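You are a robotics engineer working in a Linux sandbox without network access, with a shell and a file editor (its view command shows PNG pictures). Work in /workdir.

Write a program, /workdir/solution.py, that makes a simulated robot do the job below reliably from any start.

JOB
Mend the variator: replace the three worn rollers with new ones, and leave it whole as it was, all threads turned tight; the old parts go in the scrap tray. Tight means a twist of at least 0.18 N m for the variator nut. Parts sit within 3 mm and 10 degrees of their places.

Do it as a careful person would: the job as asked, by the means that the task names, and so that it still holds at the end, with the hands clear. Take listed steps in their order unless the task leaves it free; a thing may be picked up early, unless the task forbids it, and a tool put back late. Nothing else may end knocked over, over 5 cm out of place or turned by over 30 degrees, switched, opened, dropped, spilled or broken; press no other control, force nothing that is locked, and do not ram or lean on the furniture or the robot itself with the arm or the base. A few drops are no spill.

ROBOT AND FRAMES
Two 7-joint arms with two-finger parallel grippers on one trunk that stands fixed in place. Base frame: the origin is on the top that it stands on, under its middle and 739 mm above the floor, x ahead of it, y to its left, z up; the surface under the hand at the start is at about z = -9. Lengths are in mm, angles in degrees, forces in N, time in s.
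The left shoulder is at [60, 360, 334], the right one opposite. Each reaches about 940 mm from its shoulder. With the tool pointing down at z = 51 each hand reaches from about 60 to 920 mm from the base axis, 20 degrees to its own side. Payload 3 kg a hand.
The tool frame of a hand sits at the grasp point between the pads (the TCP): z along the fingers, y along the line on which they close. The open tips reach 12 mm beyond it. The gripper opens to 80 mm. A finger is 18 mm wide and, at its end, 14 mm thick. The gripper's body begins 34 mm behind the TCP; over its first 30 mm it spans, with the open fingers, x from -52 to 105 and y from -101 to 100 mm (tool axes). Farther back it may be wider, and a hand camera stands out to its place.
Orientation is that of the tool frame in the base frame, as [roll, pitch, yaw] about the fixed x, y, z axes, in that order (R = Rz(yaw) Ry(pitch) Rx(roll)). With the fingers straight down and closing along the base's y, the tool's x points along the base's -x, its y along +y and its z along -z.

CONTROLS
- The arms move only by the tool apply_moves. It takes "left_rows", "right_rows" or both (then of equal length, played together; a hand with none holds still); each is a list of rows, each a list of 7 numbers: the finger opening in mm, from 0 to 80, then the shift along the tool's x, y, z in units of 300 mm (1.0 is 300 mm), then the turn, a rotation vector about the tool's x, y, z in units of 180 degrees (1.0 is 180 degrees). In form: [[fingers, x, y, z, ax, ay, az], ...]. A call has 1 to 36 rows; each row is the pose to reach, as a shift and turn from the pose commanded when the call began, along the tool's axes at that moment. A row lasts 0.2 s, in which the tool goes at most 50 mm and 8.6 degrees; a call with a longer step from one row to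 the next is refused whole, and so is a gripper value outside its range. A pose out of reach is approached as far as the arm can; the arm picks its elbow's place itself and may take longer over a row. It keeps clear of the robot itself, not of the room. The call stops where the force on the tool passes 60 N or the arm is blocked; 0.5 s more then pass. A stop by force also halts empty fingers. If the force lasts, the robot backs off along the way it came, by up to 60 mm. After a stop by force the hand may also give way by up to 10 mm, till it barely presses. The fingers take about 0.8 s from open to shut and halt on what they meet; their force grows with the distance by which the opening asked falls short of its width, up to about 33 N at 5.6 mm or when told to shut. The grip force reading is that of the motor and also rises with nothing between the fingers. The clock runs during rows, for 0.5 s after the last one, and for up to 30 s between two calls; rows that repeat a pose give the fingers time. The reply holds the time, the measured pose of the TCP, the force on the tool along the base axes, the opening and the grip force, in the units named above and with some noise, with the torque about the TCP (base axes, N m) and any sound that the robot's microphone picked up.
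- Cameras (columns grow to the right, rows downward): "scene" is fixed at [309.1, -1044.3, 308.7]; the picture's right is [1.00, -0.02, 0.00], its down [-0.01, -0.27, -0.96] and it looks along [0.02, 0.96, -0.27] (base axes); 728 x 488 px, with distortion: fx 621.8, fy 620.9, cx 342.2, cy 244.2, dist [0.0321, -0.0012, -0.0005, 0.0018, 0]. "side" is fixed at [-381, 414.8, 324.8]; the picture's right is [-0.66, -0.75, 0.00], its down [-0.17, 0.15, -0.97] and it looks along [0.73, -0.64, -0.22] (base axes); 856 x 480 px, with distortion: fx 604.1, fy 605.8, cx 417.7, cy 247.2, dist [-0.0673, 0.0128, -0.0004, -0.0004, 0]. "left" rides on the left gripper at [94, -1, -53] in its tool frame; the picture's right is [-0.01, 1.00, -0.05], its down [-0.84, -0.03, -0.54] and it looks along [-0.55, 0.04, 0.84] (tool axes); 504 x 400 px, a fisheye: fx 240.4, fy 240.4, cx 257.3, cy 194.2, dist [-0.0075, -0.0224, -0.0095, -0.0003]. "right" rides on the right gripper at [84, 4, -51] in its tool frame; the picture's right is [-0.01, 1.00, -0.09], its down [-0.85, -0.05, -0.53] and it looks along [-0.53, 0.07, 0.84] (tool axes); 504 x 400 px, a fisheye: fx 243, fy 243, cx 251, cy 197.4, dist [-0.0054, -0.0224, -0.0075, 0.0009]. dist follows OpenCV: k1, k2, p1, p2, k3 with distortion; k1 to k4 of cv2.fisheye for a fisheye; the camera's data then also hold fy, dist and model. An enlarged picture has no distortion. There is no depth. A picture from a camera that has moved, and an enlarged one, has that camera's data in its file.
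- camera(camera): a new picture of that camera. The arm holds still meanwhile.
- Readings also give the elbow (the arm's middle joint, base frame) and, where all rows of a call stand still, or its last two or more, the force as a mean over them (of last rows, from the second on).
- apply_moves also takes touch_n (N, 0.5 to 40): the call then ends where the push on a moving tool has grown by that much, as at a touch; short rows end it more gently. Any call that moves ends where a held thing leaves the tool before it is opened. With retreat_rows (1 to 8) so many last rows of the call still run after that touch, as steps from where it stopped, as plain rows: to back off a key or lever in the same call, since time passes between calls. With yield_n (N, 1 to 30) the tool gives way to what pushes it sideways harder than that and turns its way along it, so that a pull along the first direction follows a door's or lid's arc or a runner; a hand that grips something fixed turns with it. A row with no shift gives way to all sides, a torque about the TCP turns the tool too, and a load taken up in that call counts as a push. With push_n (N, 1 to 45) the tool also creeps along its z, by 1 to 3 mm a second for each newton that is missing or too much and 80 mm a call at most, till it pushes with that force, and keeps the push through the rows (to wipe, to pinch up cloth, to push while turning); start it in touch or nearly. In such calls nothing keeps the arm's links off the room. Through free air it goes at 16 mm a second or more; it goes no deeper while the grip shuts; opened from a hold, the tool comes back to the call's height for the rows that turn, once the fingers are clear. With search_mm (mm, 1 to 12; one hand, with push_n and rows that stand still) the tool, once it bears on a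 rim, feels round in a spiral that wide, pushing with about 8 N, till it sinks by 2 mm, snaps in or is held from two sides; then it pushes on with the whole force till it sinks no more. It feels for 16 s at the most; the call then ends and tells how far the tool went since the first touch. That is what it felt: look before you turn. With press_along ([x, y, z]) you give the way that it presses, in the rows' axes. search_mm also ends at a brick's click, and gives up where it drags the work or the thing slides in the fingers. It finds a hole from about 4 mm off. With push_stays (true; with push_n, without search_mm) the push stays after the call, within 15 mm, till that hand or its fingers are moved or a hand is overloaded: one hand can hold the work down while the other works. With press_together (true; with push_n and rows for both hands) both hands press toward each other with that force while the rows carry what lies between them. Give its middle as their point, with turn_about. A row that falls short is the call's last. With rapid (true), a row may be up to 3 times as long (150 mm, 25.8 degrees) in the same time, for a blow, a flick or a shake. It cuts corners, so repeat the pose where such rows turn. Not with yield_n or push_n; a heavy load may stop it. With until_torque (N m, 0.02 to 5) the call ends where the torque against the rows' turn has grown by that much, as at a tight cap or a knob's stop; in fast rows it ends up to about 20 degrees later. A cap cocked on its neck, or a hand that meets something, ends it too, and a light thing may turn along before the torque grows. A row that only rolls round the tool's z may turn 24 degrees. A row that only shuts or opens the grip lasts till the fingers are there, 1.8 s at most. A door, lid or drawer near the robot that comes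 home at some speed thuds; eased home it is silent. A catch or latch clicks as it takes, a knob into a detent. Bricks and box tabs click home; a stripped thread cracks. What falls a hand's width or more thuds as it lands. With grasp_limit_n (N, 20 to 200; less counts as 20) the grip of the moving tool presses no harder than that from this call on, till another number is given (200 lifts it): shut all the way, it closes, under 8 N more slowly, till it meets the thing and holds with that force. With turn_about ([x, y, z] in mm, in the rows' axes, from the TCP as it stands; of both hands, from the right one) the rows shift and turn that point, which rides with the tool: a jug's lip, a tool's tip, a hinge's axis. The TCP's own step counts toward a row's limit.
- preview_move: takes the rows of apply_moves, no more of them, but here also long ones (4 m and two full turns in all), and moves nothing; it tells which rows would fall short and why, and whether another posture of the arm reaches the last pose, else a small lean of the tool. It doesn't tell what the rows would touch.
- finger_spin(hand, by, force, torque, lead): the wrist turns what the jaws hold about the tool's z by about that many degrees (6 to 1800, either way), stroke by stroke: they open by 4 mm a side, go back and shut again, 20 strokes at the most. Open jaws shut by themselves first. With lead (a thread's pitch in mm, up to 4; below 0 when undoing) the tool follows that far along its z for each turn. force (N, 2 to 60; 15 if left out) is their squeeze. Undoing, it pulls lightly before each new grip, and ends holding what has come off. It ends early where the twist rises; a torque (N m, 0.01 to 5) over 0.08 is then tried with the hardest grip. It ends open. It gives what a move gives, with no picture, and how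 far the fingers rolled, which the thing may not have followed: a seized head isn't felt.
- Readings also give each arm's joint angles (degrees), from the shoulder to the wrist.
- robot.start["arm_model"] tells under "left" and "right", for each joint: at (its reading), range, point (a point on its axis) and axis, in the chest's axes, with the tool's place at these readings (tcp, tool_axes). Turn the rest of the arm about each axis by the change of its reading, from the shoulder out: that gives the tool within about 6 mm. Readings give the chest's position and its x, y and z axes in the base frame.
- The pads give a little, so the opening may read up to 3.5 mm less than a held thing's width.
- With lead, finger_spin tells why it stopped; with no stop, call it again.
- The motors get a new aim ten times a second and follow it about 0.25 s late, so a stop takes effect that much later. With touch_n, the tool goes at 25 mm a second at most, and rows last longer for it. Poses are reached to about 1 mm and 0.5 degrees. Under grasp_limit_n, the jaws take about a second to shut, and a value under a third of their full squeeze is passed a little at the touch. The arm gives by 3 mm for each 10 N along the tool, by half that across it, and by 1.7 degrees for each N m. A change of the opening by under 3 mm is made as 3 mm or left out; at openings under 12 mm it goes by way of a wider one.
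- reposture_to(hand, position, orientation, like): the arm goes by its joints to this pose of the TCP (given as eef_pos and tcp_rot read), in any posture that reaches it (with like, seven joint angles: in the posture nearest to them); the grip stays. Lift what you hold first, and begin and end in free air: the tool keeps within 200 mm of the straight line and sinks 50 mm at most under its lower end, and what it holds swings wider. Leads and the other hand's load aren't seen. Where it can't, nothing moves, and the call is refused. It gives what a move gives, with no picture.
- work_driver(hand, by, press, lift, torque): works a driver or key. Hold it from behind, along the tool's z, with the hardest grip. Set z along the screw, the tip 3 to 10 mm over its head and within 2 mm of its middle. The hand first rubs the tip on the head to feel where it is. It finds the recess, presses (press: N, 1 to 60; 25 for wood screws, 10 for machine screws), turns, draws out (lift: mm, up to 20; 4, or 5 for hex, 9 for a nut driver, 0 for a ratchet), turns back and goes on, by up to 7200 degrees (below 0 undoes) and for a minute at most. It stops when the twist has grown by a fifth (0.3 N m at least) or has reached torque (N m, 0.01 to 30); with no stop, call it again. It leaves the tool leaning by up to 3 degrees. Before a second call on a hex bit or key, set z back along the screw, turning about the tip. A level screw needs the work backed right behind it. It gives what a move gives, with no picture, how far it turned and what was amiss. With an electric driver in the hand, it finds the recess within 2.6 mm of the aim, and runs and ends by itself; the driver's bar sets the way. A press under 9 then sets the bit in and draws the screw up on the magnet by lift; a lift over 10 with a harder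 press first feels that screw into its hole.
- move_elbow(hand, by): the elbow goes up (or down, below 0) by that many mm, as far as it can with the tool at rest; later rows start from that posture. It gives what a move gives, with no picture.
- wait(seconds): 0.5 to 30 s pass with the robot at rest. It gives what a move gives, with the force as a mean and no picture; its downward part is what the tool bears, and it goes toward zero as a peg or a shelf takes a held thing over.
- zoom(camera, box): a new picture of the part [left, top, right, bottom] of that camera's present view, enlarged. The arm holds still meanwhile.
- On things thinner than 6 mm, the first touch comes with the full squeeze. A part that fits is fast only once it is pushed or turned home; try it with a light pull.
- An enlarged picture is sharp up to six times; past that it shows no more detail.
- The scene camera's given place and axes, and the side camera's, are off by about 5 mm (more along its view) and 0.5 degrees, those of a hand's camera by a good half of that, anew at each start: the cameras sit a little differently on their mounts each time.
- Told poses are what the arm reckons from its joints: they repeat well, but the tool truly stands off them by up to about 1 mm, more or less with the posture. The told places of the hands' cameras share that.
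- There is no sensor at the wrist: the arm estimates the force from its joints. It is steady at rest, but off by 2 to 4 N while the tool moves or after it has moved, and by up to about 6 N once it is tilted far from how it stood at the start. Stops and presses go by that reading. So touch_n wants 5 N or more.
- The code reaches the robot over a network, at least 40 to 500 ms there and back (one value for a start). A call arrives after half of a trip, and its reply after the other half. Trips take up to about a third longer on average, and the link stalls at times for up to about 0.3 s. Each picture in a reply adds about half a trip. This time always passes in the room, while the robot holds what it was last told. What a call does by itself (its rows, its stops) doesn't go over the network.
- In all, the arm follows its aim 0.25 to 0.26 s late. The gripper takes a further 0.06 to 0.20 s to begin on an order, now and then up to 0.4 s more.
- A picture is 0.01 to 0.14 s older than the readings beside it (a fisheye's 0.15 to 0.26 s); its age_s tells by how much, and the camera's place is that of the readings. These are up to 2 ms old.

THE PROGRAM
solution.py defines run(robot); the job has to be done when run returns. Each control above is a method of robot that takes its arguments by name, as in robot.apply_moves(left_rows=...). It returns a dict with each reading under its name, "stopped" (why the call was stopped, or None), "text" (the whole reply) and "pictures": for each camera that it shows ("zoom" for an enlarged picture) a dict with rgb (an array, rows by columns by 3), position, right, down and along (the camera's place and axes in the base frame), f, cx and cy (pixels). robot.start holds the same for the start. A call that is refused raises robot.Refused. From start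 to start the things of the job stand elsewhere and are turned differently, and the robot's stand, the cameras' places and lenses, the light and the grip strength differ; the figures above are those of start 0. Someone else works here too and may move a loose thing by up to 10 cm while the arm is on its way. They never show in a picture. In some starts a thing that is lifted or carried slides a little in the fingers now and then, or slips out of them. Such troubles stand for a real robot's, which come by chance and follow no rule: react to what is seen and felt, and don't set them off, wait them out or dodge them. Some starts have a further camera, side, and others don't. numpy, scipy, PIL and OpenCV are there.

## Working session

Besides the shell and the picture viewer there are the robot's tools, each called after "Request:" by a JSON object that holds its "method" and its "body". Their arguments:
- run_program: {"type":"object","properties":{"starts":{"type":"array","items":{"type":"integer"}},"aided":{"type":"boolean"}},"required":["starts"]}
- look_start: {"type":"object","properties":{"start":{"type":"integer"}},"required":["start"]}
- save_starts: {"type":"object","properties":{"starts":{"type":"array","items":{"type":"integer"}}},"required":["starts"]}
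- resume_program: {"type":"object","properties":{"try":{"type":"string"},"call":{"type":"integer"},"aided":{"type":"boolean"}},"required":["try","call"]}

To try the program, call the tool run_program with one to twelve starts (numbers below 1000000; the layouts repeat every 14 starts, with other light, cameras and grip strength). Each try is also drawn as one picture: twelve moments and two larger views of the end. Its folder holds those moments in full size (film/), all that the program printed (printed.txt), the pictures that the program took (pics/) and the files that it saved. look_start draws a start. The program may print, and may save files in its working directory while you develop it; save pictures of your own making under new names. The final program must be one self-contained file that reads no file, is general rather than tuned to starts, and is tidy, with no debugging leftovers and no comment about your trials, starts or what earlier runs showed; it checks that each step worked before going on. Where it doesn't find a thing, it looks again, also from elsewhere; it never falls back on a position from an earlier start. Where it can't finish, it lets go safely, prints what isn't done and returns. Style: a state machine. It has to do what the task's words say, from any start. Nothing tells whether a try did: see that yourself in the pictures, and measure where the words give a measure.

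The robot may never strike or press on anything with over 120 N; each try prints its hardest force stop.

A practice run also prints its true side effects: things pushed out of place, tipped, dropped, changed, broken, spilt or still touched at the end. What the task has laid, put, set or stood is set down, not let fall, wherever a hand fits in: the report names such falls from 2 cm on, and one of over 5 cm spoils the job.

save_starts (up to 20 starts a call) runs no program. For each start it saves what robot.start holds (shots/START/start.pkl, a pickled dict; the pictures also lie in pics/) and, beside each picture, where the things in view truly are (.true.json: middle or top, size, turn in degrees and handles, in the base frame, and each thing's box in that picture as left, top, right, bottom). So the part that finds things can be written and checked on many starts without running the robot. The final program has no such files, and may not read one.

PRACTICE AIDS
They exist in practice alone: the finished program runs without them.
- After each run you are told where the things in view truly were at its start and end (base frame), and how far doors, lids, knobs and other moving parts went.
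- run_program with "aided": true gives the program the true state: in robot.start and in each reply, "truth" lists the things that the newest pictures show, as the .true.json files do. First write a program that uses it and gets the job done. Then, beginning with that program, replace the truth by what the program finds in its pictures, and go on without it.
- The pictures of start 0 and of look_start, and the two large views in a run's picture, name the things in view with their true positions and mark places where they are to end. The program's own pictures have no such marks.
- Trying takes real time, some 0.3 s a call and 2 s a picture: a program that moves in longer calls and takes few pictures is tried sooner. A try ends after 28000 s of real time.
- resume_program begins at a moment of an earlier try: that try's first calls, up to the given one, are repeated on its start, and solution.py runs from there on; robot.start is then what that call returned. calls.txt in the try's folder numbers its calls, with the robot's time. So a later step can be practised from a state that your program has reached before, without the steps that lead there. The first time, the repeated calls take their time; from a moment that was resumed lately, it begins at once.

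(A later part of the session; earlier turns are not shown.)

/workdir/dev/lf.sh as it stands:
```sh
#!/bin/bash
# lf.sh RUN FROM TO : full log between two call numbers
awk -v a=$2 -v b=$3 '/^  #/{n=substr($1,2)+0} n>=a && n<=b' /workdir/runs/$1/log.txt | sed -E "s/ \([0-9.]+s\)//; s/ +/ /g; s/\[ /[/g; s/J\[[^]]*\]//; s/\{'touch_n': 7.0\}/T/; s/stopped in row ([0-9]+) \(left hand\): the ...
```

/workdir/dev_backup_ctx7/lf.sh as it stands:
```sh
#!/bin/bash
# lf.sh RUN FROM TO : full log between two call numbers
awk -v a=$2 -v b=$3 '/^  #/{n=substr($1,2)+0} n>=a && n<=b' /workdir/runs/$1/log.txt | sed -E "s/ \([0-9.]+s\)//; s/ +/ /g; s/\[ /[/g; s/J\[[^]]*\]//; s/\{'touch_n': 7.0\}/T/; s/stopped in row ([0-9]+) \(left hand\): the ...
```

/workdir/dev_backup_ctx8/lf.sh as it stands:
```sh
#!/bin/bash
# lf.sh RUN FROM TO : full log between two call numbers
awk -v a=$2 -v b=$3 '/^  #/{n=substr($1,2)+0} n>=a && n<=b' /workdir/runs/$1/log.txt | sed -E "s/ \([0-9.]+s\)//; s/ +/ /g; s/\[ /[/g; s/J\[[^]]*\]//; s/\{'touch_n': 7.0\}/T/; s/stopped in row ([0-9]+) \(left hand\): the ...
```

```bash
cd /workdir && sed -n 325,800p dev/p3_job.py | head -c 29000
```

```text
        places, play = ([self.variator], 0.3) if self.measured else (view.at_any_size(self.variator), 8)
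        turns = range(-44, 45, 2) if self.measured else range(-8, 9, 2)
        guesses = [place.turned("z", turn) for place in places for turn in turns]
        score, pose = match(view, self.design.variator[self.level], guesses, 14,
                            (3, 3, play, 0.2, 0.2, 2), cell=0.6)
        if score < (0.25 if self.astray == "plate" else 0.5):
            self.variator, self.placed = None, False
            raise Setback("the variator is not where it was")
        self.variator = self.on_table(view, pose)
        return view

    def visit_shaft(self, yaw, back=0.0):
        """Hovers over the shaft, or some way back from it and up, and sights the variator."""
        hover = pointing(self.variator.p + UP * CLEAR, yaw, 0, (back, 0, back))
        self.arm.travel([[hover, pointing(self.variator.p + UP * 70, yaw)]], hover.p[2])
        return self.sight_variator()

    def visit_seat(self, angle):
        """Hovers over a seat, leaning outward, and sights the variator; gives the seat's pose."""
        seat = self.variator @ self.design.seat(angle)
        grip = pointing(seat.p + UP * 10, seat.yaw, LEAN, PAD_CORNER)
        self.arm.travel([[grip.at_height(self.table + CLEAR), grip]], self.table + CLEAR)
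        self.sight_variator()
        return self.variator @ self.design.seat(angle)

    def sight_on_shaft(self, name):
        """The pose of a part that is the top one on the shaft, or None if it is not seen there."""
        part, travel = self.design.parts[name], 6.0 if name == "nut" else 0.0
        guess = self.variator.raised(part.seat + travel)
        view = self.look(part.outline(guess, 12))
        score, pose = match(view, part.shape, [guess] if name == "plate" else part.turns(guess),
                            2 + 1.2 * travel, (3, 3, 0.1 + travel, 0.05, 0.05, 10), cell=0.3)
        pose = view.along_sight(part.shape, pose, guess, plumb=True)
        in_place = apart(pose.p, guess.p) < 2.5 and abs(pose.p[2] - guess.p[2]) < 2.5 + travel
        print("  on shaft", name, round(pose.p[2] - self.table - part.seat, 2))
        return (pose if travel else pose.at_height(guess.p[2])) if score > 0.3 and in_place else None

    def top_part(self, yaw):
        """Hovers over the shaft; gives the top part on it."""
        self.visit_shaft(yaw)
        name = STACK[self.level - 1]
        pose = self.sight_on_shaft(name)
        if not pose:
            self.level, self.astray = self.level - 1, name
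            raise Setback(f"the {name} is not seen on the shaft")
        return Item(name, self.design.parts[name], pose)

    def sight_lying(self, item, radius):
        """Brings a lying thing's pose up to date; tells whether it is seen within the radius."""
        view, shape = self.look(item.outline(radius + 5)), item.part.shape
        slabs = (self.bench.board, self.design.board), (self.variator, self.design.foot)
        tops = [self.table] + [self.table + size[2] for pose, size in slabs
                               if within(item.middle, pose, size, 20)]
        places = [item.pose] + [view.along_sight(shape, item.pose, item.pose.at_height(top))
                                for top in tops if 3 < abs(top - item.pose.p[2]) < 15]
        guesses = [guess for place in places for guess in item.part.turns(place)]
        score, pose = match(view, shape, guesses, radius, LOOSE)
        if score < 0.42 or not self.has_colour(view, Item(item.kind, item.part, pose)):
            return False
        top = min(tops, key=lambda top: abs(top - pose.p[2]))
        if pose.tilt < 4 and abs(top - pose.p[2]) < 2.7:
            flat = view.along_sight(shape, pose, pose.at_height(top)).levelled()
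            pose = refine([view], shape, flat, ON_GROUND)[1]
        item.pose = pose
        return True

    def sight_load(self):
        """Brings the held thing's pose in the hand up to date; it may have slid down."""
        item, tool = self.held, self.arm.pose
        shape, guesses = item.part.shape, item.part.turns(tool @ item.pose)
        if item.kind == NEW:
            item.pose = item.part.around(item.middle * (1, 0, 1), pointing(UP, 0, LEAN).R.T)
            shape, guesses = self.design.pinched_roller, [tool @ item.pose]
        guess, view = tool @ item.pose, self.arm.look(tool.place(item.outline(9)))
        score, pose = match(view, shape, [g.raised(-slid) for slid in (0, 3, 6) for g in guesses],
                            6, (3, 0.5, 4, 0.5, 0.1 if item.kind == NEW else 3, 5), tool.R)
        if score < 0.35:
            item.misses += 2
            raise Setback(f"the {item.kind} has shifted in the fingers")
        if item.kind != "plate":
            slid = guess.p[2] - view.along_sight(shape, pose, guess, plumb=True).p[2]
            print("  slid", round(slid, 1))
            pose = view.along_sight(shape, pose, guess, plumb=slid > 1)
        item.pose = tool.inverse() @ pose

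    def has_colour(self, view, item):
        return item.kind in STACK or item.kind == self.stuff(view, item.part, item.pose)

    def stuff(self, view, part, pose):
        """What the colour at a roller's place tells: a worn roller, a new one, or none.

        Within the variator, cream has to be told from bare metal.
        """
        standing = part is self.design.standing_roller
        colour = view.colour(pose.place(self.design.roller_patches[standing]))
        if colour is None:
            return None
        red, yellow = (tint(colour, *pair) - tint(self.cream, *pair) for pair in (RED, YELLOW))
        if red > 0.12:
            return WORN if yellow < red < 0.8 else None
        if standing:
            bore = view.colour(pose.place(drum(2, part.height, part.height)))
            if bore is None or bore[1] > 0.7 * colour[1]:
                return None
        light = math.log((colour[1] + 1) / self.cream[1])
        inside = apart(pose.p, self.variator.p) < 55
        creamy = yellow + 0.15 * light > -0.09 if inside else yellow > -0.25
        return NEW if light > -0.7 and creamy or colour[1] > 225 else None

    # Handling

    def work_yaw(self):
        """An easy yaw at which the fingers fit between the plate's guides."""
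        return nearest_turn(self.variator.yaw + 30, self.arm.easy_yaw(self.variator.p) + 30, 120)

    def lower(self, goal, last, stage=4.0):
        """Comes down on a pose and gives the height that is left over it.

        The last part of the way goes by feel, in stages that take out the arm's drift.
        """
        self.arm.move(goal.raised(last))
        for height in np.linspace(last, 0, math.ceil(last / stage) + 1)[1:]:
            if not self.arm.creep(goal.raised(height)):
                break
        return self.arm.pose.p[2] - goal.p[2]

    def insert(self, goal, last, slack, nudges):
        """Lowers the load to within some slack of a pose; where it sticks, tries a little aside."""
        for x, y, turn in ((0, 0, 0), (0, 0, 0), *nudges):
            left = self.lower(goal @ Pose((x, y, 0), about("z", turn)), last)
            self.check_load()
            if left <= slack:
                return
            last = left + 5
        self.held.misses += 1
        raise Setback(f"the {self.held.kind} does not go into its place")

    def line_up(self):
        """Sights the load; gives the tool's pose that has it on the variator's axis, at its foot."""
        self.sight_load()
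        hand = self.held.pose.inverse()
        yaw = nearest_turn(self.variator.yaw, facing(self.arm.pose) - facing(hand),
                           self.held.part.period)
        return Pose(self.variator.p, about("z", yaw)) @ hand

    def close_on(self, width, what):
        self.arm.jaws(0)
        if abs(self.arm.width + 1 - width) > (1.6 if self.measured else 4):
            raise Setback(f"the fingers missed the {what}")

    def grasp(self, item, tool, width, play, last=12.0):
        """Comes down round a thing with some play, and shuts the fingers on it."""
        self.arm.jaws(width + play)
        left = self.lower(tool, last, last / 3)
        if left > 2.5:
            raise Setback(f"the fingers met something beside the {item.kind}")
        self.close_on(width, item.kind)

    def lift(self, item, height, shift=(0, 0, 0)):
        """Takes a gripped thing for the hand's load, shifts it and lifts it."""
        item.pose, item.misses = self.arm.pose.inverse() @ item.pose, 0
        self.held = item
        self.arm.follow([self.arm.pose.shifted(shift).raised(z) for z in (0, height)], step=6)
        self.check_load()

    def check_load(self):
        if self.arm.width < 5:
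            raise Setback(f"the {self.held.kind} has slipped out of the fingers")

    def let_go(self, play, height):
        """Opens the fingers a little and draws them up; gives what they held."""
        self.check_load()
        item, self.held = self.held, None
        item.pose, item.misses = self.arm.pose @ item.pose, 0
        self.last_seen = item.pose.p
        self.arm.jaws(self.arm.width + 1 + play)
        self.arm.move(self.arm.pose.raised(height))
        return item

    def slide_to(self, goal):
        """Takes the variator by its middle and slides it over the table to a pose."""
        arm, scale, start = self.arm, self.design.scale, self.variator
        by_idle_arm = min(apart(start.p, RIGHT_BASE), apart(goal.p, RIGHT_BASE)) < 240
        grips = [pointing(start.p + UP * 63.3 * scale, arm.easy_yaw(start.p) + turn, lean, UP * FINGER_TIP)
                 for lean in ((-12, 0) if by_idle_arm else (0, -12)) for turn in (0, -35, 35, 70, 105)]
        ways = [[grip.at_height(self.table + CLEAR), grip, goal @ start.inverse() @ grip] for grip in grips]
        grip = grips[arm.travel(ways, self.table + CLEAR)]
        self.sight_variator()
        grip = grip.shifted(self.variator.p - start.p)
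        width = self.design.parts[STACK[self.level > 1]].width if self.level else 12 * scale
        arm.jaws(width + 22)
        arm.move(grip.raised(48))
        if not arm.creep(grip if self.measured else grip.raised(-14)):
            arm.move(arm.pose.raised(3))
        self.close_on(width, "variator")
        end = goal @ self.variator.inverse() @ arm.pose
        self.variator = None
        arm.drag(end)
        arm.jaws(width + 12)
        arm.move(arm.pose.at_height(self.table + CLEAR))
        self.variator = goal
        self.sight_variator()

    def grip_nut(self, turn):
        """Grips the nut by its flats, with the wrist about this far from its middle."""
        yaw = self.arm.easy_yaw(self.variator.p) + turn
        nut = self.top_part(yaw)
        nut.pose.p[:2] = self.variator.p[:2]
        self.grasp(nut, nut.part.grasp(nut.pose, yaw), nut.part.width, 8.5)
        return nut

    def regrip_nut(self, nut, turn):
        """After a stroke by this turn, goes back by as much for a new grip."""
        nut.pose = nut.pose.raised(-turn / 360 * self.design.pitch)
        self.arm.jaws(nut.part.width + 8.5)
        self.arm.roll(-turn)
        self.arm.move(pointing(nut.part.grasp(nut.pose, 0).p, facing(self.arm.pose)))
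        self.close_on(nut.part.width, "nut")

    def ways_to_take(self, item, grazes=0):
        """Grips on a lying thing that have room, or nearly, best first: (tool pose, width, play)."""
        design, part, outward = self.design, item.part, heading(item.pose.p - self.arm.shoulder)
        usual = outward - 30 if item.yaw is None else item.yaw
        leans = (-TIP_BACK,) if item.kind == NEW and part is design.standing_roller else ()
        rated = [(100 + abs(turn) + 200 * rank, part.grasp(item.pose, usual + turn, lean), part.width, 8)
                 for rank, lean in enumerate((*leans, 0, 25, 38)) for turn in range(-180, 180, 5)]
        if part is design.roller:
            yaw = nearest_turn(item.pose.yaw, outward, 180)
            rated += [(turn / 2 + abs(lean - LEAN), pointing(item.middle + UP * 1.3, yaw + turn, lean, PAD_CORNER),
                       design.roller_length, 5) for turn in (0, 180) for lean in (LEAN, 38, 10)]
        around = np.vstack([self.variator.place(design.relief(self.level)),
                            self.bench.board.place(design.board_edges.points),
                            *([self.tray.place(TRAY_RIM.points)] if self.tray else []),
                            *((self.variator @ design.seat(angle) @ design.roller.shape.lie)
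                              .place(design.roller.shape.points) for angle in self.seats_with(WORN, NEW)),
                            *(other.outline() for other in self.lying if other is not item)])
        tall = self.bench.points[::4, ::4][self.bench.tall[::4, ::4]] + UP * 80

        def cost(way):
            wrist = way[1].place(-200 * UP)
            cramped = 500 * (not in_zone(wrist, PARK_ZONE, -10)) + 10 * in_way(way[1], 0, 0, tall)
            skew = abs(way[1].R[:, 1] @ item.pose.R[:, 2])
            return skew > 0.3, way[2] == part.width, way[0] + cramped + 1500 * skew

        ways = []
        for _, tool, width, play in sorted(rated, key=cost):
            if len(ways) == 5 or any(gap(tool, way[0])[1] < (40 if width == part.width else 5) for way in ways):
                continue
            asides = (0, 2.5) if abs(leaning(tool)) > 5 else (0, -5, 5)
            for rise, aside in itertools.product((0, part.spare / 2, part.spare), asides):
                grip = tool.shifted(about("z", facing(tool)) @ (aside, 0, rise))
                if all(in_way(grip.raised(z), width, play, around) <= grazes for z in (0, 12, 24)):
                    ways.append((grip, width, play))
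                    break
        if not ways:
            return self.ways_to_take(item, grazes + 3) if grazes < 9 else []
        first = item.misses % len(ways)
        return ways[first:] + ways[:first]

    # States

    def make_room(self):
        """Takes the right arm out of the left one's way."""
        self.idle_arm.travel([[RIGHT_REST]], 0)

    def survey(self):
        """Finds the variator and the board, and maps the bench."""
        design, overview = self.design, None
        for wide in self.lookouts():
            overview = overview or wide
            if not self.variator:
                self.variator, _ = self.find_blue(wide, design.variator[self.level], design.foot, 62)
                self.home = self.home or self.variator
            if self.variator and not self.bench:
                board, close = self.find_blue(wide, design.board_edges, design.board)
                tray = self.sight_tray(wide)
                self.bench = board and Bench(overview, close, board, self.variator, tray, design)
            if self.variator and self.bench:
                return
        raise Setback("the variator or the roller board is not in sight")

    def slide_near(self):
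        """Slides the variator to where the hand can lean over each of its seats."""
        place = self.bench.work_place(self.variator, self.lying, self.margin)
        if place:
            self.slide_to(place)
        self.placed = True

    def measure(self):
        """Learns the camera's mount and the variator's size by sight, and its height by touch."""
        arm, rough, sightings = self.arm, self.variator, []
        for turn, height in ((110, 225), (110, 135), (0, 135), (0, 225), (-110, 225), (-110, 135)):
            hover = pointing(rough.p + UP * height, arm.easy_yaw(rough.p) + turn)
            arm.travel([[hover]], self.table + CLEAR)
            view = self.look(rough.place(drum(80, 10, 60)))
            score, pose = match(view, self.design.variator[self.level], view.at_any_size(rough),
                                16, (3, 3, 5, 1, 1, 2), cell=0.6)
            if score < 0.55:
                self.variator, self.placed = None, False
                raise Setback("the variator is not where it was")
            sightings.append((view, pose))
        mount, scale, variator = calibrate(arm.mount, sightings)
        gear = Design(scale).parts["gear"]
        on_gear = pointing(variator.p + UP * (gear.seat + gear.height + FINGER_TIP), facing(arm.pose))
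        arm.jaws(32 * scale)
        arm.move(on_gear.raised(28))
        if arm.creep(on_gear.raised(10), step=3) and not arm.creep(on_gear.raised(-10), step=0.6):
            error = arm.pose.p[2] - on_gear.p[2]
        else:
            raise Setback("the gear is not felt where it is seen")
        print("  CAL", mount.p - arm.mount.p, round(scale, 4), variator.p, round(error, 2))
        arm.mount, self.design = mount.raised(-error), Design(scale)
        self.variator = variator.raised(error)
        self.table, self.measured, self.bench = self.variator.p[2], True, None
        arm.move(hover)
        arm.jaws(80)

    def undo_nut(self):
        """Unscrews the nut stroke by stroke, till a light pull lifts it."""
        arm, lead = self.arm, self.design.pitch * STROKE / 360
        nut = self.grip_nut(-STROKE / 2)
        for stroke in range(12):
            nut.pose.R = about("z", facing(arm.pose) - nut.part.grip)
            hold = arm.pose.inverse() @ nut.pose
            near_the_end = nut.pose.p[2] > self.table + self.design.shaft_top - 6
            if stroke or near_the_end:
                arm.roll(-STROKE, -lead)
            else:
                arm.roll(-1, PRESS, step=0.25)
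                arm.roll(-39, step=5)
                arm.roll(40 - STROKE, -lead - PRESS)
            if near_the_end and arm.creep(arm.pose.raised(7), step=1):
                self.level, self.nut_down, self.jammed = self.level - 1, False, False
                self.lift(Item(nut.kind, nut.part, arm.pose @ hold), 20)
                return
            self.regrip_nut(nut, -STROKE)
        raise Setback("the nut does not come off")

    def take_off(self):
        """Lifts the top part off the shaft."""
        item = self.top_part(self.work_yaw())
        rise = self.design.shaft_top - item.part.seat
        self.grasp(item, item.part.grasp(item.pose, self.work_yaw()), item.part.width, 8)
        self.level -= 1
        self.lift(item, rise + 10)

    def lay_down(self):
        """Lays the held part on a free place of the board or the table."""
        item, others, plate = self.held, list(self.lying), self.design.parts["plate"]
        if self.level:
            spots = self.bench.spots(plate, self.variator, others)
            others += [Item("plate", plate, spot, yaw=spot.yaw) for spot in spots[:1]]
        if item.part is self.design.standing_roller and leaning(item.pose.inverse()) < -5:
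            tipped = pointing(UP * self.design.roller.radius, 90, TIP_OVER, item.middle)
            item.part, item.pose = self.design.roller, tipped.inverse()
        lean = np.clip(leaning(item.pose.inverse()), -TIP_BACK, TIP_OVER)
        hand = pointing(np.zeros(3), 0, lean, item.middle)
        hand = hand.raised(-hand.place(item.outline())[:, 2].min())
        goals = [spot @ hand for spot in self.bench.spots(item.part, self.variator, others)]
        if not goals:
            raise Setback(f"there is no free place for the {item.kind}")
        goal = goals[0]
        try:
            options = [[goal.raised(40), goal] for goal in goals]
            goal = goals[self.arm.travel(options, self.table + CLEAR)]
            if self.lower(goal.raised(-4), 28, 28) > 13:
                raise Setback(f"the place for the {item.kind} is not flat")
        except Setback:
            self.bench.shun(goal.p)
            raise
        self.let_go(8, 55)
        item.pose, item.yaw = Pose(self.bench.ground(item.pose.p), item.pose.R).levelled(), facing(goal)
        if not self.sight_lying(item, 8):
            raise Setback(f"the {item.kind} is not seen where it was laid")
        self.lying.append(item)

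    def inspect(self):
        """Sees what lies in each seat of the open variator."""
        yaw, roller = nearest_turn(self.work_yaw(), facing(self.arm.pose), 60), self.design.roller
        doubted = set(self.seats_with(NEW))
        for turn in (0, 60, -60):
            view = self.visit_shaft(yaw + turn)
            view.hide(self.variator.place(drum(7, 50, self.design.shaft_top)))
            places = {angle: self.variator @ self.design.seat(angle) for angle in SEATS}
            if not any(self.seats.values()):
                colours = [view.colour(seat.place(self.design.roller_patches[0])) for seat in places.values()]
                self.cream = np.median(sorted(colours, key=sum)[WORN_COUNT:], axis=0)
                kinds = {angle: self.stuff(view, roller, places[angle]) for angle in SEATS}
                if Counter(kinds.values()) != {WORN: WORN_COUNT, NEW: len(SEATS) - WORN_COUNT}:
                    continue
                self.seats = kinds
            for angle in list(doubted):
                score, pose = match(view, roller.shape, [places[angle]], 3, ON_GROUND)
                if (score > 0.42 and self.seat_of(Item(NEW, roller, pose)) == angle
                        and self.stuff(view, roller, pose) == NEW):
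                    doubted.remove(angle)
            if not doubted:
                break
        if not any(self.seats.values()):
            raise Setback("the worn rollers cannot be told from the good ones")
        self.seats.update(dict.fromkeys(doubted))
        self.inspected, self.astray = True, NEW if doubted else None

    def seat_of(self, item):
        """The seat in which a thing lies squarely, if any."""
        for angle in SEATS * (item.part is self.design.roller):
            seat = self.variator @ self.design.seat(angle)
            if (gap(item.pose, seat)[0] < (2.5 if item.kind == NEW else 4.5)
                    and abs(item.pose.R[:, 1] @ seat.R[:, 1]) > 0.988):
                return angle
        return None

    def extract(self):
        """Pinches a worn roller by its ends and lifts it out of its seat."""
        angle = self.seats_with(WORN)[0]
        try:
            item = Item(WORN, self.design.roller, self.visit_seat(angle))
        except OutOfReach:
            self.placed, self.margin = False, self.margin + 20
            raise
        grip = pointing(item.middle + UP * 3.2, item.pose.yaw, LEAN, PAD_CORNER)
        self.grasp(item, grip, self.design.roller_length, 3.6, 16)
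        self.seats[angle] = None
        self.lift(item, 30)

    def sight_tray(self, wide):
        """Brings the tray's pose up to date, by its colour and its rim."""
        slabs = find_slabs(wide, (*BENCH_MIDDLE, self.table), BENCH_HALF, RED, TRAY_SIZE, count=2)
        self.tray = next((pose for score, pose in slabs if score + tray_score(wide, pose) > 1.28), None)
        return self.tray

    def find_tray(self):
        if not any(self.sight_tray(wide) for wide in self.lookouts()):
            raise Setback("the scrap tray is not in sight")

    def scrap(self):
        """Sets the held roller down in the scrap tray."""
        tray, yaw = self.tray, heading(self.arm.shoulder - self.tray.p)
        spots = tray.place([(x, y, TRAY_FLOOR + self.held.part.height / 2)
                            for x in range(-42, 43, 3) for y in range(-24, 25, 3)])

        def cost(spot):
            reach = apart(spot, LEFT_BASE)
            offsets = [(spot - tray.p - used) @ about("z", yaw) for used in self.scrapped]
            crowding = sum(max(min(24 - abs(x), 35 - abs(y)), 0) for x, y, _ in offsets)
            return max(reach, 884), crowding, max(reach, 820), apart(spot, tray.p)

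        free, nearest = min(spots, key=cost), min(spots, key=lambda spot: apart(spot, LEFT_BASE))
        goals = [pointing(spot, yaw, lean, self.held.middle)
                 for spot, lean in ((free, 25), (free, 36), (nearest, 36), (nearest, 46))
                 if apart(spot, LEFT_BASE) < 770 + 3.3 * lean or lean > 40]
        goal = goals[self.arm.travel([[goal.at_height(self.table + CLEAR), goal] for goal in goals],
                                     self.table + CLEAR)]
        if tray_score(self.look(), tray) < 0.8 or self.lower(goal.raised(-3), 45, 45) > 26:
            self.tray = None
            raise Setback("the scrap tray is not where it was")
        self.check_load()
        self.scrapped.append(self.arm.pose.place(self.held.middle) - self.tray.p)
        self.let_go(6, 50)

    def count_scrap(self):
        """Looks whether a lost roller has fallen into the scrap tray."""
        self.find_tray()
        arm, tray, places = self.arm, self.tray, []
        arm.jaws(80)
        arm.travel([[pointing(tray.p + UP * 260, heading(arm.shoulder - tray.p), 33, arm.mount.p)]], 0)
        view = self.look(tray.place(box(TRAY_SIZE)))
        for part in (self.design.roller, self.design.standing_roller):
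            guesses = part.turns(tray.raised(TRAY_FLOOR))
            for pose in search(view, part.shape, guesses, 90, 0.6, count=10, spacing=14):
                score, pose = refine([view], part.shape, pose, LOOSE)
                if (score > 0.55 and within(pose.p, tray, TRAY_SIZE, -8)
                        and self.stuff(view, part, pose) == WORN
                        and all(apart(pose.p - tray.p, place) > 13 for place in places)):
                    places.append(pose.p - tray.p)
        self.scrapped, self.counted = max(self.scrapped, places, key=len), True
```

```bash
cd /workdir && sed -n 325,800p dev/p3_job.py | tail -c +28900; 
```

```text
(no output)
```

```bash
cd /workdir && cat dev/p2_arm.py
```

```text
# ------------------------------------------------------------------------------- the arms

class Setback(Exception):
    """A step did not work; the job takes stock and tries again."""


class OutOfReach(Setback):
    """The arm finds no posture for a pose."""


def pointing(place, yaw, lean=0.0, point=(0, 0, 0)):
    """The pose that puts a point of the tool at a place, with the fingers down.

    The hand's camera faces the yaw, and a lean lifts it.
    """
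    axes = about("z", yaw) @ np.diag([-1.0, 1.0, -1.0]) @ about("y", lean)
    return Pose(place - axes @ point, axes)


def facing(tool):
    return heading(tool.R[:, 1]) - 90


def leaning(tool):
    return math.degrees(math.asin(tool.R[2, 0]))


def gap(a, b):
    """The distance and the angle between two poses."""
    return np.linalg.norm(a.p - b.p), np.linalg.norm(to_vector(a.R.T @ b.R))


def between(start, end, step, turn=8.0):
    """Poses that lead straight from one to another, at most a step and a turn apart."""
    distance, angle = gap(start, end)
    count = max(1, math.ceil(distance / step), math.ceil(angle / turn))
    swing = to_vector(start.R.T @ end.R)
    return [Pose(start.p + share * (end.p - start.p), start.R @ from_vector(share * swing))
            for share in np.arange(1, count + 1) / count]


def in_way(tool, width, play, points):
    """How many of the points lie where the gripper or its fingers, as they shut, would be."""
    x, y, z = tool.inverse().place(points).T
    beside = abs(y) - width / 2
    fingers = (abs(x) < 10.5) & (beside > -1) & (beside < play / 2 + 15.5) & (z < FINGER_TIP)
    return np.count_nonzero(fingers | (abs(x - 28) < 84) & (abs(y) < 105) & (z < -30))


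class Arm:
    """One arm with its gripper and its camera."""

    STRIDE = 30.0       # length of a row in free air
    TOUCH = 7.0         # the rise in force that counts as a touch

    def __init__(self, robot, side, space):
        self.robot, self.side, self.space = robot, side, space
        self.headroom, self.torques = 380.0, []
        self.read(robot.start)
        self.opening = 80.0
        self.lens = robot.start["pictures"][side]
        self.mount = self.pose.inverse() @ camera_pose(self.lens)
        model = robot.start["arm_model"][side]
        self.shoulder = np.add(robot.start["chest position"], model["point"][0])
        self.sense = 1 if side == "left" else -1
        self.twists = sorted(self.sense * end for end in model["range"][6])

    def read(self, reply):
        def reading(name):
            return reply[f"{self.side}_{name}"]

        self.pose = Pose(reading("eef_pos"), about("xyz", reading("tcp_rot")))
        self.width, self.joints = reading("width"), reading("joint angles")
        self.torques.append(reading("moment")[2])

    def rows(self, poses):
        steps = [self.pose.inverse() @ pose for pose in poses]
        return [[self.opening, *(step.p / 300), *(to_vector(step.R) / 180)] for step in steps]

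    def send(self, rows, **limits):
        """Plays rows; tells whether they ran to their end."""
        reply = self.robot.apply_moves(**{f"{self.side}_rows": np.array(rows).tolist()}, **limits)
        self.read(reply)
        return not reply["stopped"]

    def reaches(self, poses):
        try:
            reply = self.robot.preview_move(
                **{f"{self.side}_rows": np.array(self.rows(poses)).tolist()})
        except self.robot.Refused:
            return False
        return "fall short" not in reply["text"]

    def follow(self, corners, step=STRIDE):
        """Goes through free air by way of these poses."""
        poses = [pose for start, end in zip([self.pose] + corners, corners)
                 for pose in between(start, end, step)] + corners[-1:]
        for first in range(0, len(poses), 20):
            leg = poses[first:first + 20]
            if not self.send(self.rows(leg)) or max(gap(self.pose, leg[-1])) > 7:
                raise Setback(f"the {self.side} arm was held up")

    def move(self, goal, step=15.0):
        self.follow([goal], step)

    def creep(self, goal, step=1.5):
        """Goes slowly toward a pose; tells whether it got there without a touch."""
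        while True:
            poses = between(self.pose, goal, step)
            if not self.send(self.rows(poses[:36]), touch_n=self.TOUCH):
                return False
            if len(poses) <= 36:
                return True

    def drag(self, goal):
        """Moves to a pose against friction, and then takes back what the arm has given."""
        given = np.zeros(3)
        for _ in range(3):
            if gap(self.pose, goal)[0] > 4 > np.linalg.norm(given) / 4:
                ran = self.send(self.rows(between(self.pose, goal, 6)))
                given = ran * (given + goal.p - self.pose.p)
        self.send(self.rows(between(self.pose, self.pose.shifted(-given), 6)))

    def jaws(self, opening):
        self.opening = float(opening)
        self.send(self.rows([self.pose] * 2))

    def roll(self, angle, advance=0.0, step=20.0, **limits):
        """Turns about the tool's z while it advances along it; tells whether nothing stopped it."""
        count = math.ceil(abs(angle) / step)
        return self.send([[self.opening, 0, 0, share * advance / 300, 0, 0, share * angle / 180]
                          for share in np.arange(1, count + 1) / count], **limits)

    def easy_yaw(self, place):
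        """The yaw at which the wrist is in the middle of its range over a place."""
        return heading(place - self.shoulder) + np.mean(self.twists)

    def swing(self, pose, twist, swivel=0.0):
        """Goes to a pose by the joints, with about this twist of the wrist and of the upper arm."""
        azimuth = heading(pose.p - self.shoulder)
        twist = np.clip(twist, self.twists[0] + 45, self.twists[1] - 45)
        like = [-self.sense * azimuth - swivel, 10, swivel, 120, 0, 55, self.sense * twist]
        try:
            self.read(self.robot.reposture_to(
                hand=self.side, position=pose.p.tolist(), like=[float(angle) for angle in like],
                orientation=Rotation.from_matrix(pose.R).as_euler("xyz", True).tolist()))
        except self.robot.Refused:
            return False
        return max(gap(self.pose, pose)) < 5

    def unwind(self, place):
        """Takes an easy posture, with the hand at a place."""
        return self.swing(pointing(place, self.easy_yaw(place)), np.mean(self.twists))

    def approach(self, pose, height):
        """The way from the arm's free space to a pose, by way of a point at a height over it."""
        return [Pose(np.clip(pose.p, *self.space), pose.R),
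                pose.at_height(max(pose.p[2], height)), pose]

    def retreat(self):
        """Goes up and into the free space. A cramped arm stretches for that, or goes by its joints."""
        free, top, _ = self.approach(self.pose, self.headroom)
        outward = about("z", heading(top.p - self.shoulder))[:, 0]
        tops = [top.shifted(outward * stretch) for stretch in (0, 60, 120)]
        for route in [[top, free] for top in tops] + [[top] for top in tops]:
            if self.reaches(route):
                self.follow(route)
                break
        if gap(self.pose, free)[0] > 7 and not self.unwind(free.p):
            raise Setback(f"the {self.side} arm is stuck")

    def short_cut(self, poses, height):
        """Goes straight over to the first of the poses, if the arm's posture suits them all."""
        goal = poses[0]
        twist = (self.sense * self.joints[6] + nearest_turn(facing(goal) - facing(self.pose), 0)
                 + heading(self.pose.p - self.shoulder) - heading(goal.p - self.shoulder))
        swivel = 30 if apart(goal.p, self.pose.p) > 45 else 50
        if abs(self.joints[2]) > swivel or not self.twists[0] + 15 < twist < self.twists[1] - 15:
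            return False
        start, end = self.approach(self.pose, self.headroom)[1], self.approach(goal, height)[1]
        halfway = Pose((start.p + end.p) / 2, start.R @ from_vector(to_vector(start.R.T @ end.R) / 2))
        route = [start, halfway.at_height(max(start.p[2], end.p[2])), end, goal]
        if not self.reaches(route + poses[1:]):
            return False
        self.headroom = height
        self.follow(route)
        return True

    def travel(self, options, height):
        """Goes to the first pose of an option whose poses are all in reach; gives its number."""
        if self.short_cut(options[0], height):
            return 0
        self.retreat()
        self.headroom = height
        for swivel, (number, poses) in itertools.product((0, -35, 35), enumerate(options)):
            stage, *route = self.approach(poses[0], height)
            twist = facing(stage) - heading(poses[0].p - self.shoulder)
            twists = [nearest_turn(twist, np.mean(self.twists) + slack) for slack in (0, -45, 45)]
            for twist, lean in dict.fromkeys(itertools.product(twists, (round(leaning(stage)), 0))):
                posture = pointing(stage.p, facing(stage), lean), twist, swivel
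                staged = self.swing(*posture) or self.unwind(self.pose.p) and self.swing(*posture)
                if staged and self.reaches(route + poses[1:]):
                    self.follow(route)
                    return number
        raise OutOfReach(f"the {self.side} arm does not reach {options[0][0].p.round()}")

    def look(self, points=None):
        """A view from the hand's camera, enlarged to the given points."""
        camera = self.pose @ self.mount
        if points is None:
            picture = self.robot.camera(camera=self.side)["pictures"][self.side]
        else:
            pixels = project(self.lens, camera.inverse().place(points))
            size = np.array(np.shape(self.lens["rgb"])[1::-1]) - 1
            low, high = np.clip(pixels.min(0), 0, size), np.clip(pixels.max(0), 0, size)
            side = np.clip((high - low).max(), 60, size.min())
            corner = np.clip((low + high - side) / 2, 0, size - side)
            box = [int(v) for v in (*corner, *(corner + side))]
            picture = self.robot.zoom(camera=self.side, box=box)["pictures"]["zoom"]
        return View(picture, camera, self.pose, self.width)
```

```bash
cd /workdir && grep -n "lying<lay_down\|lying<fetch\|^[A-Z_]*:" runs/035_start137/log.txt | head -12 | cut -c1-200; dev/lf.sh 035_start137 75 112 160; grep -n "moved\|nudg" runs/035_start137/log.txt | head; ls runs/035_start137
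```

```text
102:  #108 v15 m15 sight_lying<lay_down score 0.99 at [247.   79.2   3.8] off [-0.6 -0.9  0. ] yaw -100.0 tilt 0.2 (0.0s)
123:  #129 v18 m18 sight_lying<lay_down score 0.79 at [324.1 102.3   4.2] off [-0.4 -0.5  0.4] yaw -54.0 tilt 0.4 (0.0s)
142:  #147 v21 m21 sight_lying<lay_down score 0.79 at [170.1  67.7  -4.6] off [0.4 0.4 0.1] yaw -7.5 tilt 0.3 (0.0s)
161:  #165 v24 m24 sight_lying<lay_down score 0.78 at [ 394.3 -198.5   -4.1] off [-0.3 -0.   0.7] yaw -60.8 tilt 0.2 (0.2s)
233:  #238 v38 m39 sight_lying<fetch score 0.87 at [200.8 137.9   3.2] off [ 0.4 -1.5 -0.6] yaw 9.9 tilt 0.2 (0.1s)
265:  #266 v42 m47 sight_lying<fetch score 0.88 at [216.7 182.6   3.3] off [ 0.5 -1.4 -0.5] yaw 5.4 tilt 0.3 (0.1s)
305:  #303 v46 m56 sight_lying<fetch score 0.87 at [212.  229.4   3.1] off [ 0.5 -1.6 -0.7] yaw 5.3 tilt 0.1 (0.1s)
338:  #329 v50 m66 sight_lying<fetch score 0.79 at [ 394.4 -198.8   -4.4] off [-0.3 -0.1  0.3] yaw -60.9 tilt 0.2 (0.2s)
377:  #368 v55 m71 sight_lying<fetch score 0.69 at [170.1  67.6  -5.1] off [-0.2 -0.1 -0.4] yaw -7.6 tilt 0.2 (0.0s)
391:  #382 v56 m72 sight_lying<lay_down score 0.68 at [170.6  67.5  -5.4] off [ 0.3 -0.1 -0.6] yaw -7.7 tilt 0.4 (0.0s)
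395:  #386 v57 m73 sight_lying<fetch score 0.69 at [170.6  67.6  -5.5] off [ 0.1  0.1 -0.8] yaw -7.8 tilt 0.1 (0.0s)
409:  #400 v58 m74 sight_lying<lay_down score 0.67 at [169.9  67.3  -5.5] off [ 0.3  0.4 -0.7] yaw -7.3 tilt 0.2 (0.0s)
 #75 a2 [259.4 -75.4 93. ] y13.4 l0.1 w27.2 F[-3.3 0.7 1. ] Mz0.2  
 #76 a12 [258.6 -75.9 92.3] y132.9 l-0.2 w27.2 F[-2.1 1.4 0.8] Mz0.0  
 #77 a2 [259.5 -75.3 92.5] y133.4 l0.4 w27.2 F[-1.7 0.3 0.8] Mz-0.08  
 #78 a2 [259.6 -75.3 92.5] y133.4 l0.4 w17.2 F[-1.6 0.2 0.8] Mz-0.09  
 #79 a12 [259.7 -75.3 93.9] y13.5 l-0.0 w17.2 F[-2. 0.1 1.4] Mz-0.07  
 #80 a2 [259.7 -75.3 93.9] y13.5 l-0.0 w27.2 F[-1.5 -0.6 -0.2] Mz-0.07  
 #81 a12 [259.3 -75.4 94.4] y133.1 l0.1 w27.2 F[-1.2 -0.1 1.3] Mz-0.09  
 #82 a2 [259.6 -75.2 92.7] y133.6 l0.1 w27.2 F[-1.2 -0.6 1.6] Mz-0.01  
 #83 a2 [259.6 -75.2 92.8] y133.6 l0.1 w17.2 F[-1. -0.3 1.5] Mz0.06  
 #84 a12 [260. -75.4 94.1] y13.4 l-0.1 w17.2 F[-1.2 0.9 0.8] Mz0.11  
 #85 a7 [260. -75.3 94.1] y13.3 l-0.1 w17.2 F[-1.4 1. 0.6] Mz0.13  T STOP3
 #86 a2 [260. -75.3 94.1] y13.3 l-0.1 w27.2 F[-1.3 1.2 0.5] Mz0.12  
 #87 a12 [260. -75.5 94. ] y133.1 l-0.0 w27.2 F[-2.4 0.2 1.2] Mz0.0  
 #88 a2 [259.6 -75.2 94.8] y133.2 l-0.0 w27.2 F[-2.3 0.1 0.8] Mz0.11  
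 #89 a2 [259.6 -75.3 94.8] y133.2 l-0.2 w17.2 F[-1.7 0.4 0.4] Mz0.08  
 #90 a12 [259.6 -75. 96. ] y13.6 l0.0 w17.2 F[-2.1 0.3 2. ] Mz-0.08  
 #91 a7 [259.6 -75. 96. ] y13.4 l0.0 w17.2 F[-1.8 0.6 1.5] Mz-0.07  T STOP3
 #92 a2 [259.6 -75. 96. ] y13.4 l0.0 w27.2 F[-1.7 0.2 1.8] Mz-0.09  
 #93 a12 [258.5 -75.5 96.3] y132.9 l0.2 w27.2 F[-1. -1.3 1.6] Mz0.13  
 #94 a2 [260.4 -74.9 95.1] y133.4 l-0.2 w27.2 F[-1.5 -1.1 1.2] Mz0.12  
 #95 a2 [260.2 -75.1 95.2] y133.4 l-0.2 w17.2 F[-2.3 -1.6 1.5] Mz0.06  
 #96 a12 [259.7 -75.3 96.5] y13.6 l0.2 w17.2 F[-1.3 -0.9 1. ] Mz0.12  
 #97 a7 [260.2 -75.3 103.6] y13.3 l0.2 w17.2 F[-1.2 -0.2 0.3] Mz-0.11  T 
 #98 a6 [259.9 -74.7 123.5] y13.3 l0.2 w17.2 F[-1. 0.1 0.6] Mz-0.04  
LAY_DOWN
 #100 a5 [300.4 -74.6 190.9] y13.4 l0.2 w17.2 F[-1.6 0.2 -1.3] Mz0.08  
 #101 l repos0 [300.7 80.2 189.7] y-69.7 l0.1 w17.2 F[-1.2 -1. 0.8] Mz0.04  
 #103 a7 [247.3 80.1 56.5] y-70.1 l-0.2 w17.2 F[-1.5 -0.1 0.2] Mz0.07  
 #104 a3 [247.2 80.1 40.9] y-70.2 l-0.2 w17.2 F[-0.9 0.1 1.5] Mz-0.03  
 #105 a19 [246.7 80.1 16.9] y-70.1 l-0.2 w17.2 F[-0.9 1.1 2.2] Mz0.05  T STOP18
 #106 a2 [246.7 80.2 16.9] y-70.1 l-0.5 w26.2 F[-1.2 1.4 1.5] Mz0.02  
 #107 a5 [246.9 79.8 72.4] y-70.1 l-0.5 w26.2 F[-2. 0.7 1.9] Mz-0.08  
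 #108 v15 m15 lying<lay_down 0.99 at [247. 79.2 3.8] off [-0.6 -0.9 0. ] yaw -100.0 tilt 0.2
TAKE_OFF
 #110 a6 [300.1 79.6 190.1] y-70.1 l-0.2 w26.2 F[-1.9 -1. 0.9] Mz-0.08  
 #111 l repos0 [299.9 -76.1 190. ] y-56.9 l0.2 w26.2 F[-0.9 -0.8 0.3] Mz0.03  
275:  #276 reposture_to REFUSED it found no way there; nothing moved
277:  #278 reposture_to REFUSED it found no way there; nothing moved
645:  #643 reposture_to REFUSED it found no way there; nothing moved
calls.txt
film
film.png
log.txt
percept.pkl
pics
printed.txt
solution.py
```

```bash
cd /workdir && cat dev/t_common.py; cat dev/debug.py
```

```text
import sys,pickle,time,glob,os
sys.path.insert(0,'/workdir/dev')
for _f in ('p1_vision','p2_arm','p3_job'):
    if os.path.exists(f'/workdir/dev/{_f}.py'): exec(compile(open(f'/workdir/dev/{_f}.py').read(),f'/workdir/dev/{_f}.py','exec'))
from mont import mont
np.set_printoptions(precision=2,suppress=True,linewidth=160)
class Try:
    """the views and matches of a debug run"""
    def __init__(s,folder):
        s.dir=folder if os.path.isdir(folder) else '/workdir/runs/'+folder
        s.name=os.path.basename(s.dir.rstrip('/'))
        d=pickle.load(open(s.dir+'/percept.pkl','rb')); s.views,s.matches=d['views'],d['matches']
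        s.files=sorted([f for f in glob.glob(s.dir+'/pics/*.png') if not os.path.basename(f).startswith('000_')],key=lambda f:int(os.path.basename(f).split('_')[0]))
        s.files=s.files[len(s.files)-len(s.views):]
    def view(s,i):
        v=s.views[i]; pic=dict(v['picture'],rgb=cv2.imread(s.files[i])[...,::-1])
        return View(pic,Pose(*v['camera']),Pose(*v['tool']),v['width'])
    def match(s,j):
        m=s.matches[j]; v=s.view(m['view']); sh=Shape.__new__(Shape); sh.__dict__.update(m['shape']); sh.lie=Pose(*sh.lie)
        v.open=np.unpackbits(m['open'])[:v.open.size].reshape(v.open.shape)
        return v,sh,Pose(*m['pose']),m
    def draw(s,j):
        v,sh,p,m=s.match(j); return overlay(v,[(sh,p)],text=f"{s.name} m{j} {m['who'][:18]} {m['score']:.2f}")
def overlay(view,items=(),z=2,text=''):
    im=np.clip(view.rgb[...,::-1],0,255).astype(np.uint8).copy()
    im[view.open==0]=(im[view.open==0]*0.8+np.array([0,0,35])).astype(np.uint8)
    im=cv2.resize(im,None,fx=z,fy=z,interpolation=cv2.INTER_CUBIC)
    for shape,pose in items:
        _,_,px,_=view.edges(shape,pose)
        for x,y in px: cv2.circle(im,(int(round((x+.5)*z-.5)),int(round((y+.5)*z-.5))),2,(0,255,0),-1)
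    cv2.putText(im,text,(4,30),0,1.1,(0,255,255),2)
    return im
def job_at(run,call):
    import zlib,io
    jobs=pickle.load(open(f'/workdir/runs/{run}/percept.pkl','rb'))['jobs']
    u=pickle.Unpickler(io.BytesIO(zlib.decompress(jobs[max(k for k in jobs if k<=call)])))
    u.persistent_load=lambda name: None if name=='robot' else globals()[name]
    J=Job.__new__(Job); J.__dict__.update(u.load()); return J


# ============================================================ DEBUG WRAPPER (not in final build)
import pickle as _pickle, time as _time, traceback as _tb
np.set_printoptions(precision=1, suppress=True, linewidth=200)
_LOG = {"views": [], "matches": []}
_TRUTH = []
_FILE = open("log.txt", "w", buffering=1)
_print = print


def print(*a):
    _print(*a, file=_FILE)
    if str(a[0]).startswith(("Done", "Not done")):
        _print(*a)


class _Spy:
    def __init__(self, robot):
        self._r, self.start, self.Refused, self.n = robot, robot.start, robot.Refused, 0

    def __getattr__(self, name):
        def call(**kw):
            global _TRUTH
            self.n += 1
            side = kw.get("hand") or kw.get("camera") or ("left" if "left_rows" in kw else "right")
            extra = {k: v for k, v in kw.items() if not k.endswith("_rows") and k not in ("hand", "camera", "position", "orientation", "like")}
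            try:
                r = getattr(self._r, name)(**kw)
            except self.Refused as e:
                print(f"  #{self.n} {name} REFUSED {e}")
                raise
            if r.get("pictures"):
                _TRUTH = r.get("truth") or []
            if name == "preview_move":
                if "fall short" in r["text"]:
                    print(f"  #{self.n} preview: {r['text'].split('short: ')[1].replace('(1 is at the shoulder)', '').split(' posture')[0][:130]}")
            elif "time_s" in r and side + "_eef_pos" in r:
                p = Pose(r[side + "_eef_pos"], about("xyz", r[side + "_tcp_rot"]))
                sound = [l for l in r["text"].split("\n") if "sound" in l.lower() or "heard" in l.lower()]
                print(f"  #{self.n} {side[0]} {name[:5]}{len(kw.get(side + '_rows', []))} t{r['time_s']} {p.p} y{nearest_turn(facing(p), 0):.1f} l{leaning(p):.1f}"
                      f" w{r[side + '_width']} F{np.array(r[side + '_contact_force'])} Mz{r[side + '_moment'][2]}"
                      f" J{np.array(r[side + '_joint angles']).round().astype(int).tolist()} {extra or ''} {(r['stopped'] or '')[:75]} {sound or ''}")
            return r
        return call


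_look, _match, _run = Arm.look, match, run


def _spy_look(self, points=None):
    v = _look(self, points)
    v.index = len(_LOG["views"])
    v.call = self.robot.n
    v.truth = _TRUTH
    _LOG["views"].append(dict(picture={k: x for k, x in v.picture.items() if k != "rgb"}, call=v.call,
                              camera=(v.camera.p, v.camera.R), tool=(v.tool.p, v.tool.R), width=self.width, truth=_TRUTH))
    return v


def match(view, shape, guesses, radius, spread, *a, **k):
    t = _time.process_time()
    score, pose = _match(view, shape, guesses, radius, spread, *a, **k)
    who = "<".join(f.name for f in _tb.extract_stack()[-2:-4:-1])
    print(f"  #{view.call} v{view.index} m{len(_LOG['matches'])} {who} score {score:.2f} at {pose.p} off {pose.p - guesses[0].p}"
          f" yaw {pose.yaw:.1f} tilt {pose.tilt:.1f} ({_time.process_time() - t:.1f}s)")
    _LOG["matches"].append(dict(view=view.index, shape=dict(shape.__dict__, lie=(shape.lie.p, shape.lie.R)), guesses=[(g.p, g.R) for g in guesses], radius=radius,
                                spread=spread, a=a, k=k, score=score, pose=(pose.p, pose.R), who=who, open=np.packbits(view.open)))
    return score, pose


Arm.look = _spy_look
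import zlib as _zlib, io as _io, base64 as _b64
_next_state, _init = Job.next_state, Job.__init__
_RESUME = None


class _Out(_pickle.Pickler):
    def persistent_id(self, o):
        return "robot" if isinstance(o, _Spy) else o.__name__ if isinstance(o, type) and o.__module__ == Job.__module__ else None


def _spy_next_state(self):
    state = {k: v for k, v in self.__dict__.items()}
    for arm in (self.arm, self.idle_arm):
        arm.lens = dict(arm.lens, rgb=np.zeros(np.shape(arm.lens["rgb"]), np.uint8))
    b = _io.BytesIO()
    _Out(b).dump(state)
    _LOG.setdefault("jobs", {})[self.arm.robot.n] = _zlib.compress(b.getvalue(), 1)
    return _next_state(self)


def _spy_init(self, robot):
    if not _RESUME:
        return _init(self, robot)
    u = _pickle.Unpickler(_io.BytesIO(_zlib.decompress(_b64.b64decode(_RESUME[1]))))
    u.persistent_load = lambda name: robot if name == "robot" else globals()[name]
    self.__dict__.update(u.load())
    robot.n = _RESUME[0]
    for arm in (self.arm, self.idle_arm):
        arm.__dict__.setdefault("torques", [])
    self.design.__init__(self.design.scale) if "redesign" in _RESUME[2] else None
    exec(_RESUME[2].replace("redesign", ""), globals(), dict(job=self))


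Job.next_state, Job.__init__ = _spy_next_state, _spy_init


def run(robot):
    try:
        _run(_Spy(robot))
    finally:
        _pickle.dump(_LOG, open("percept.pkl", "wb"))
```

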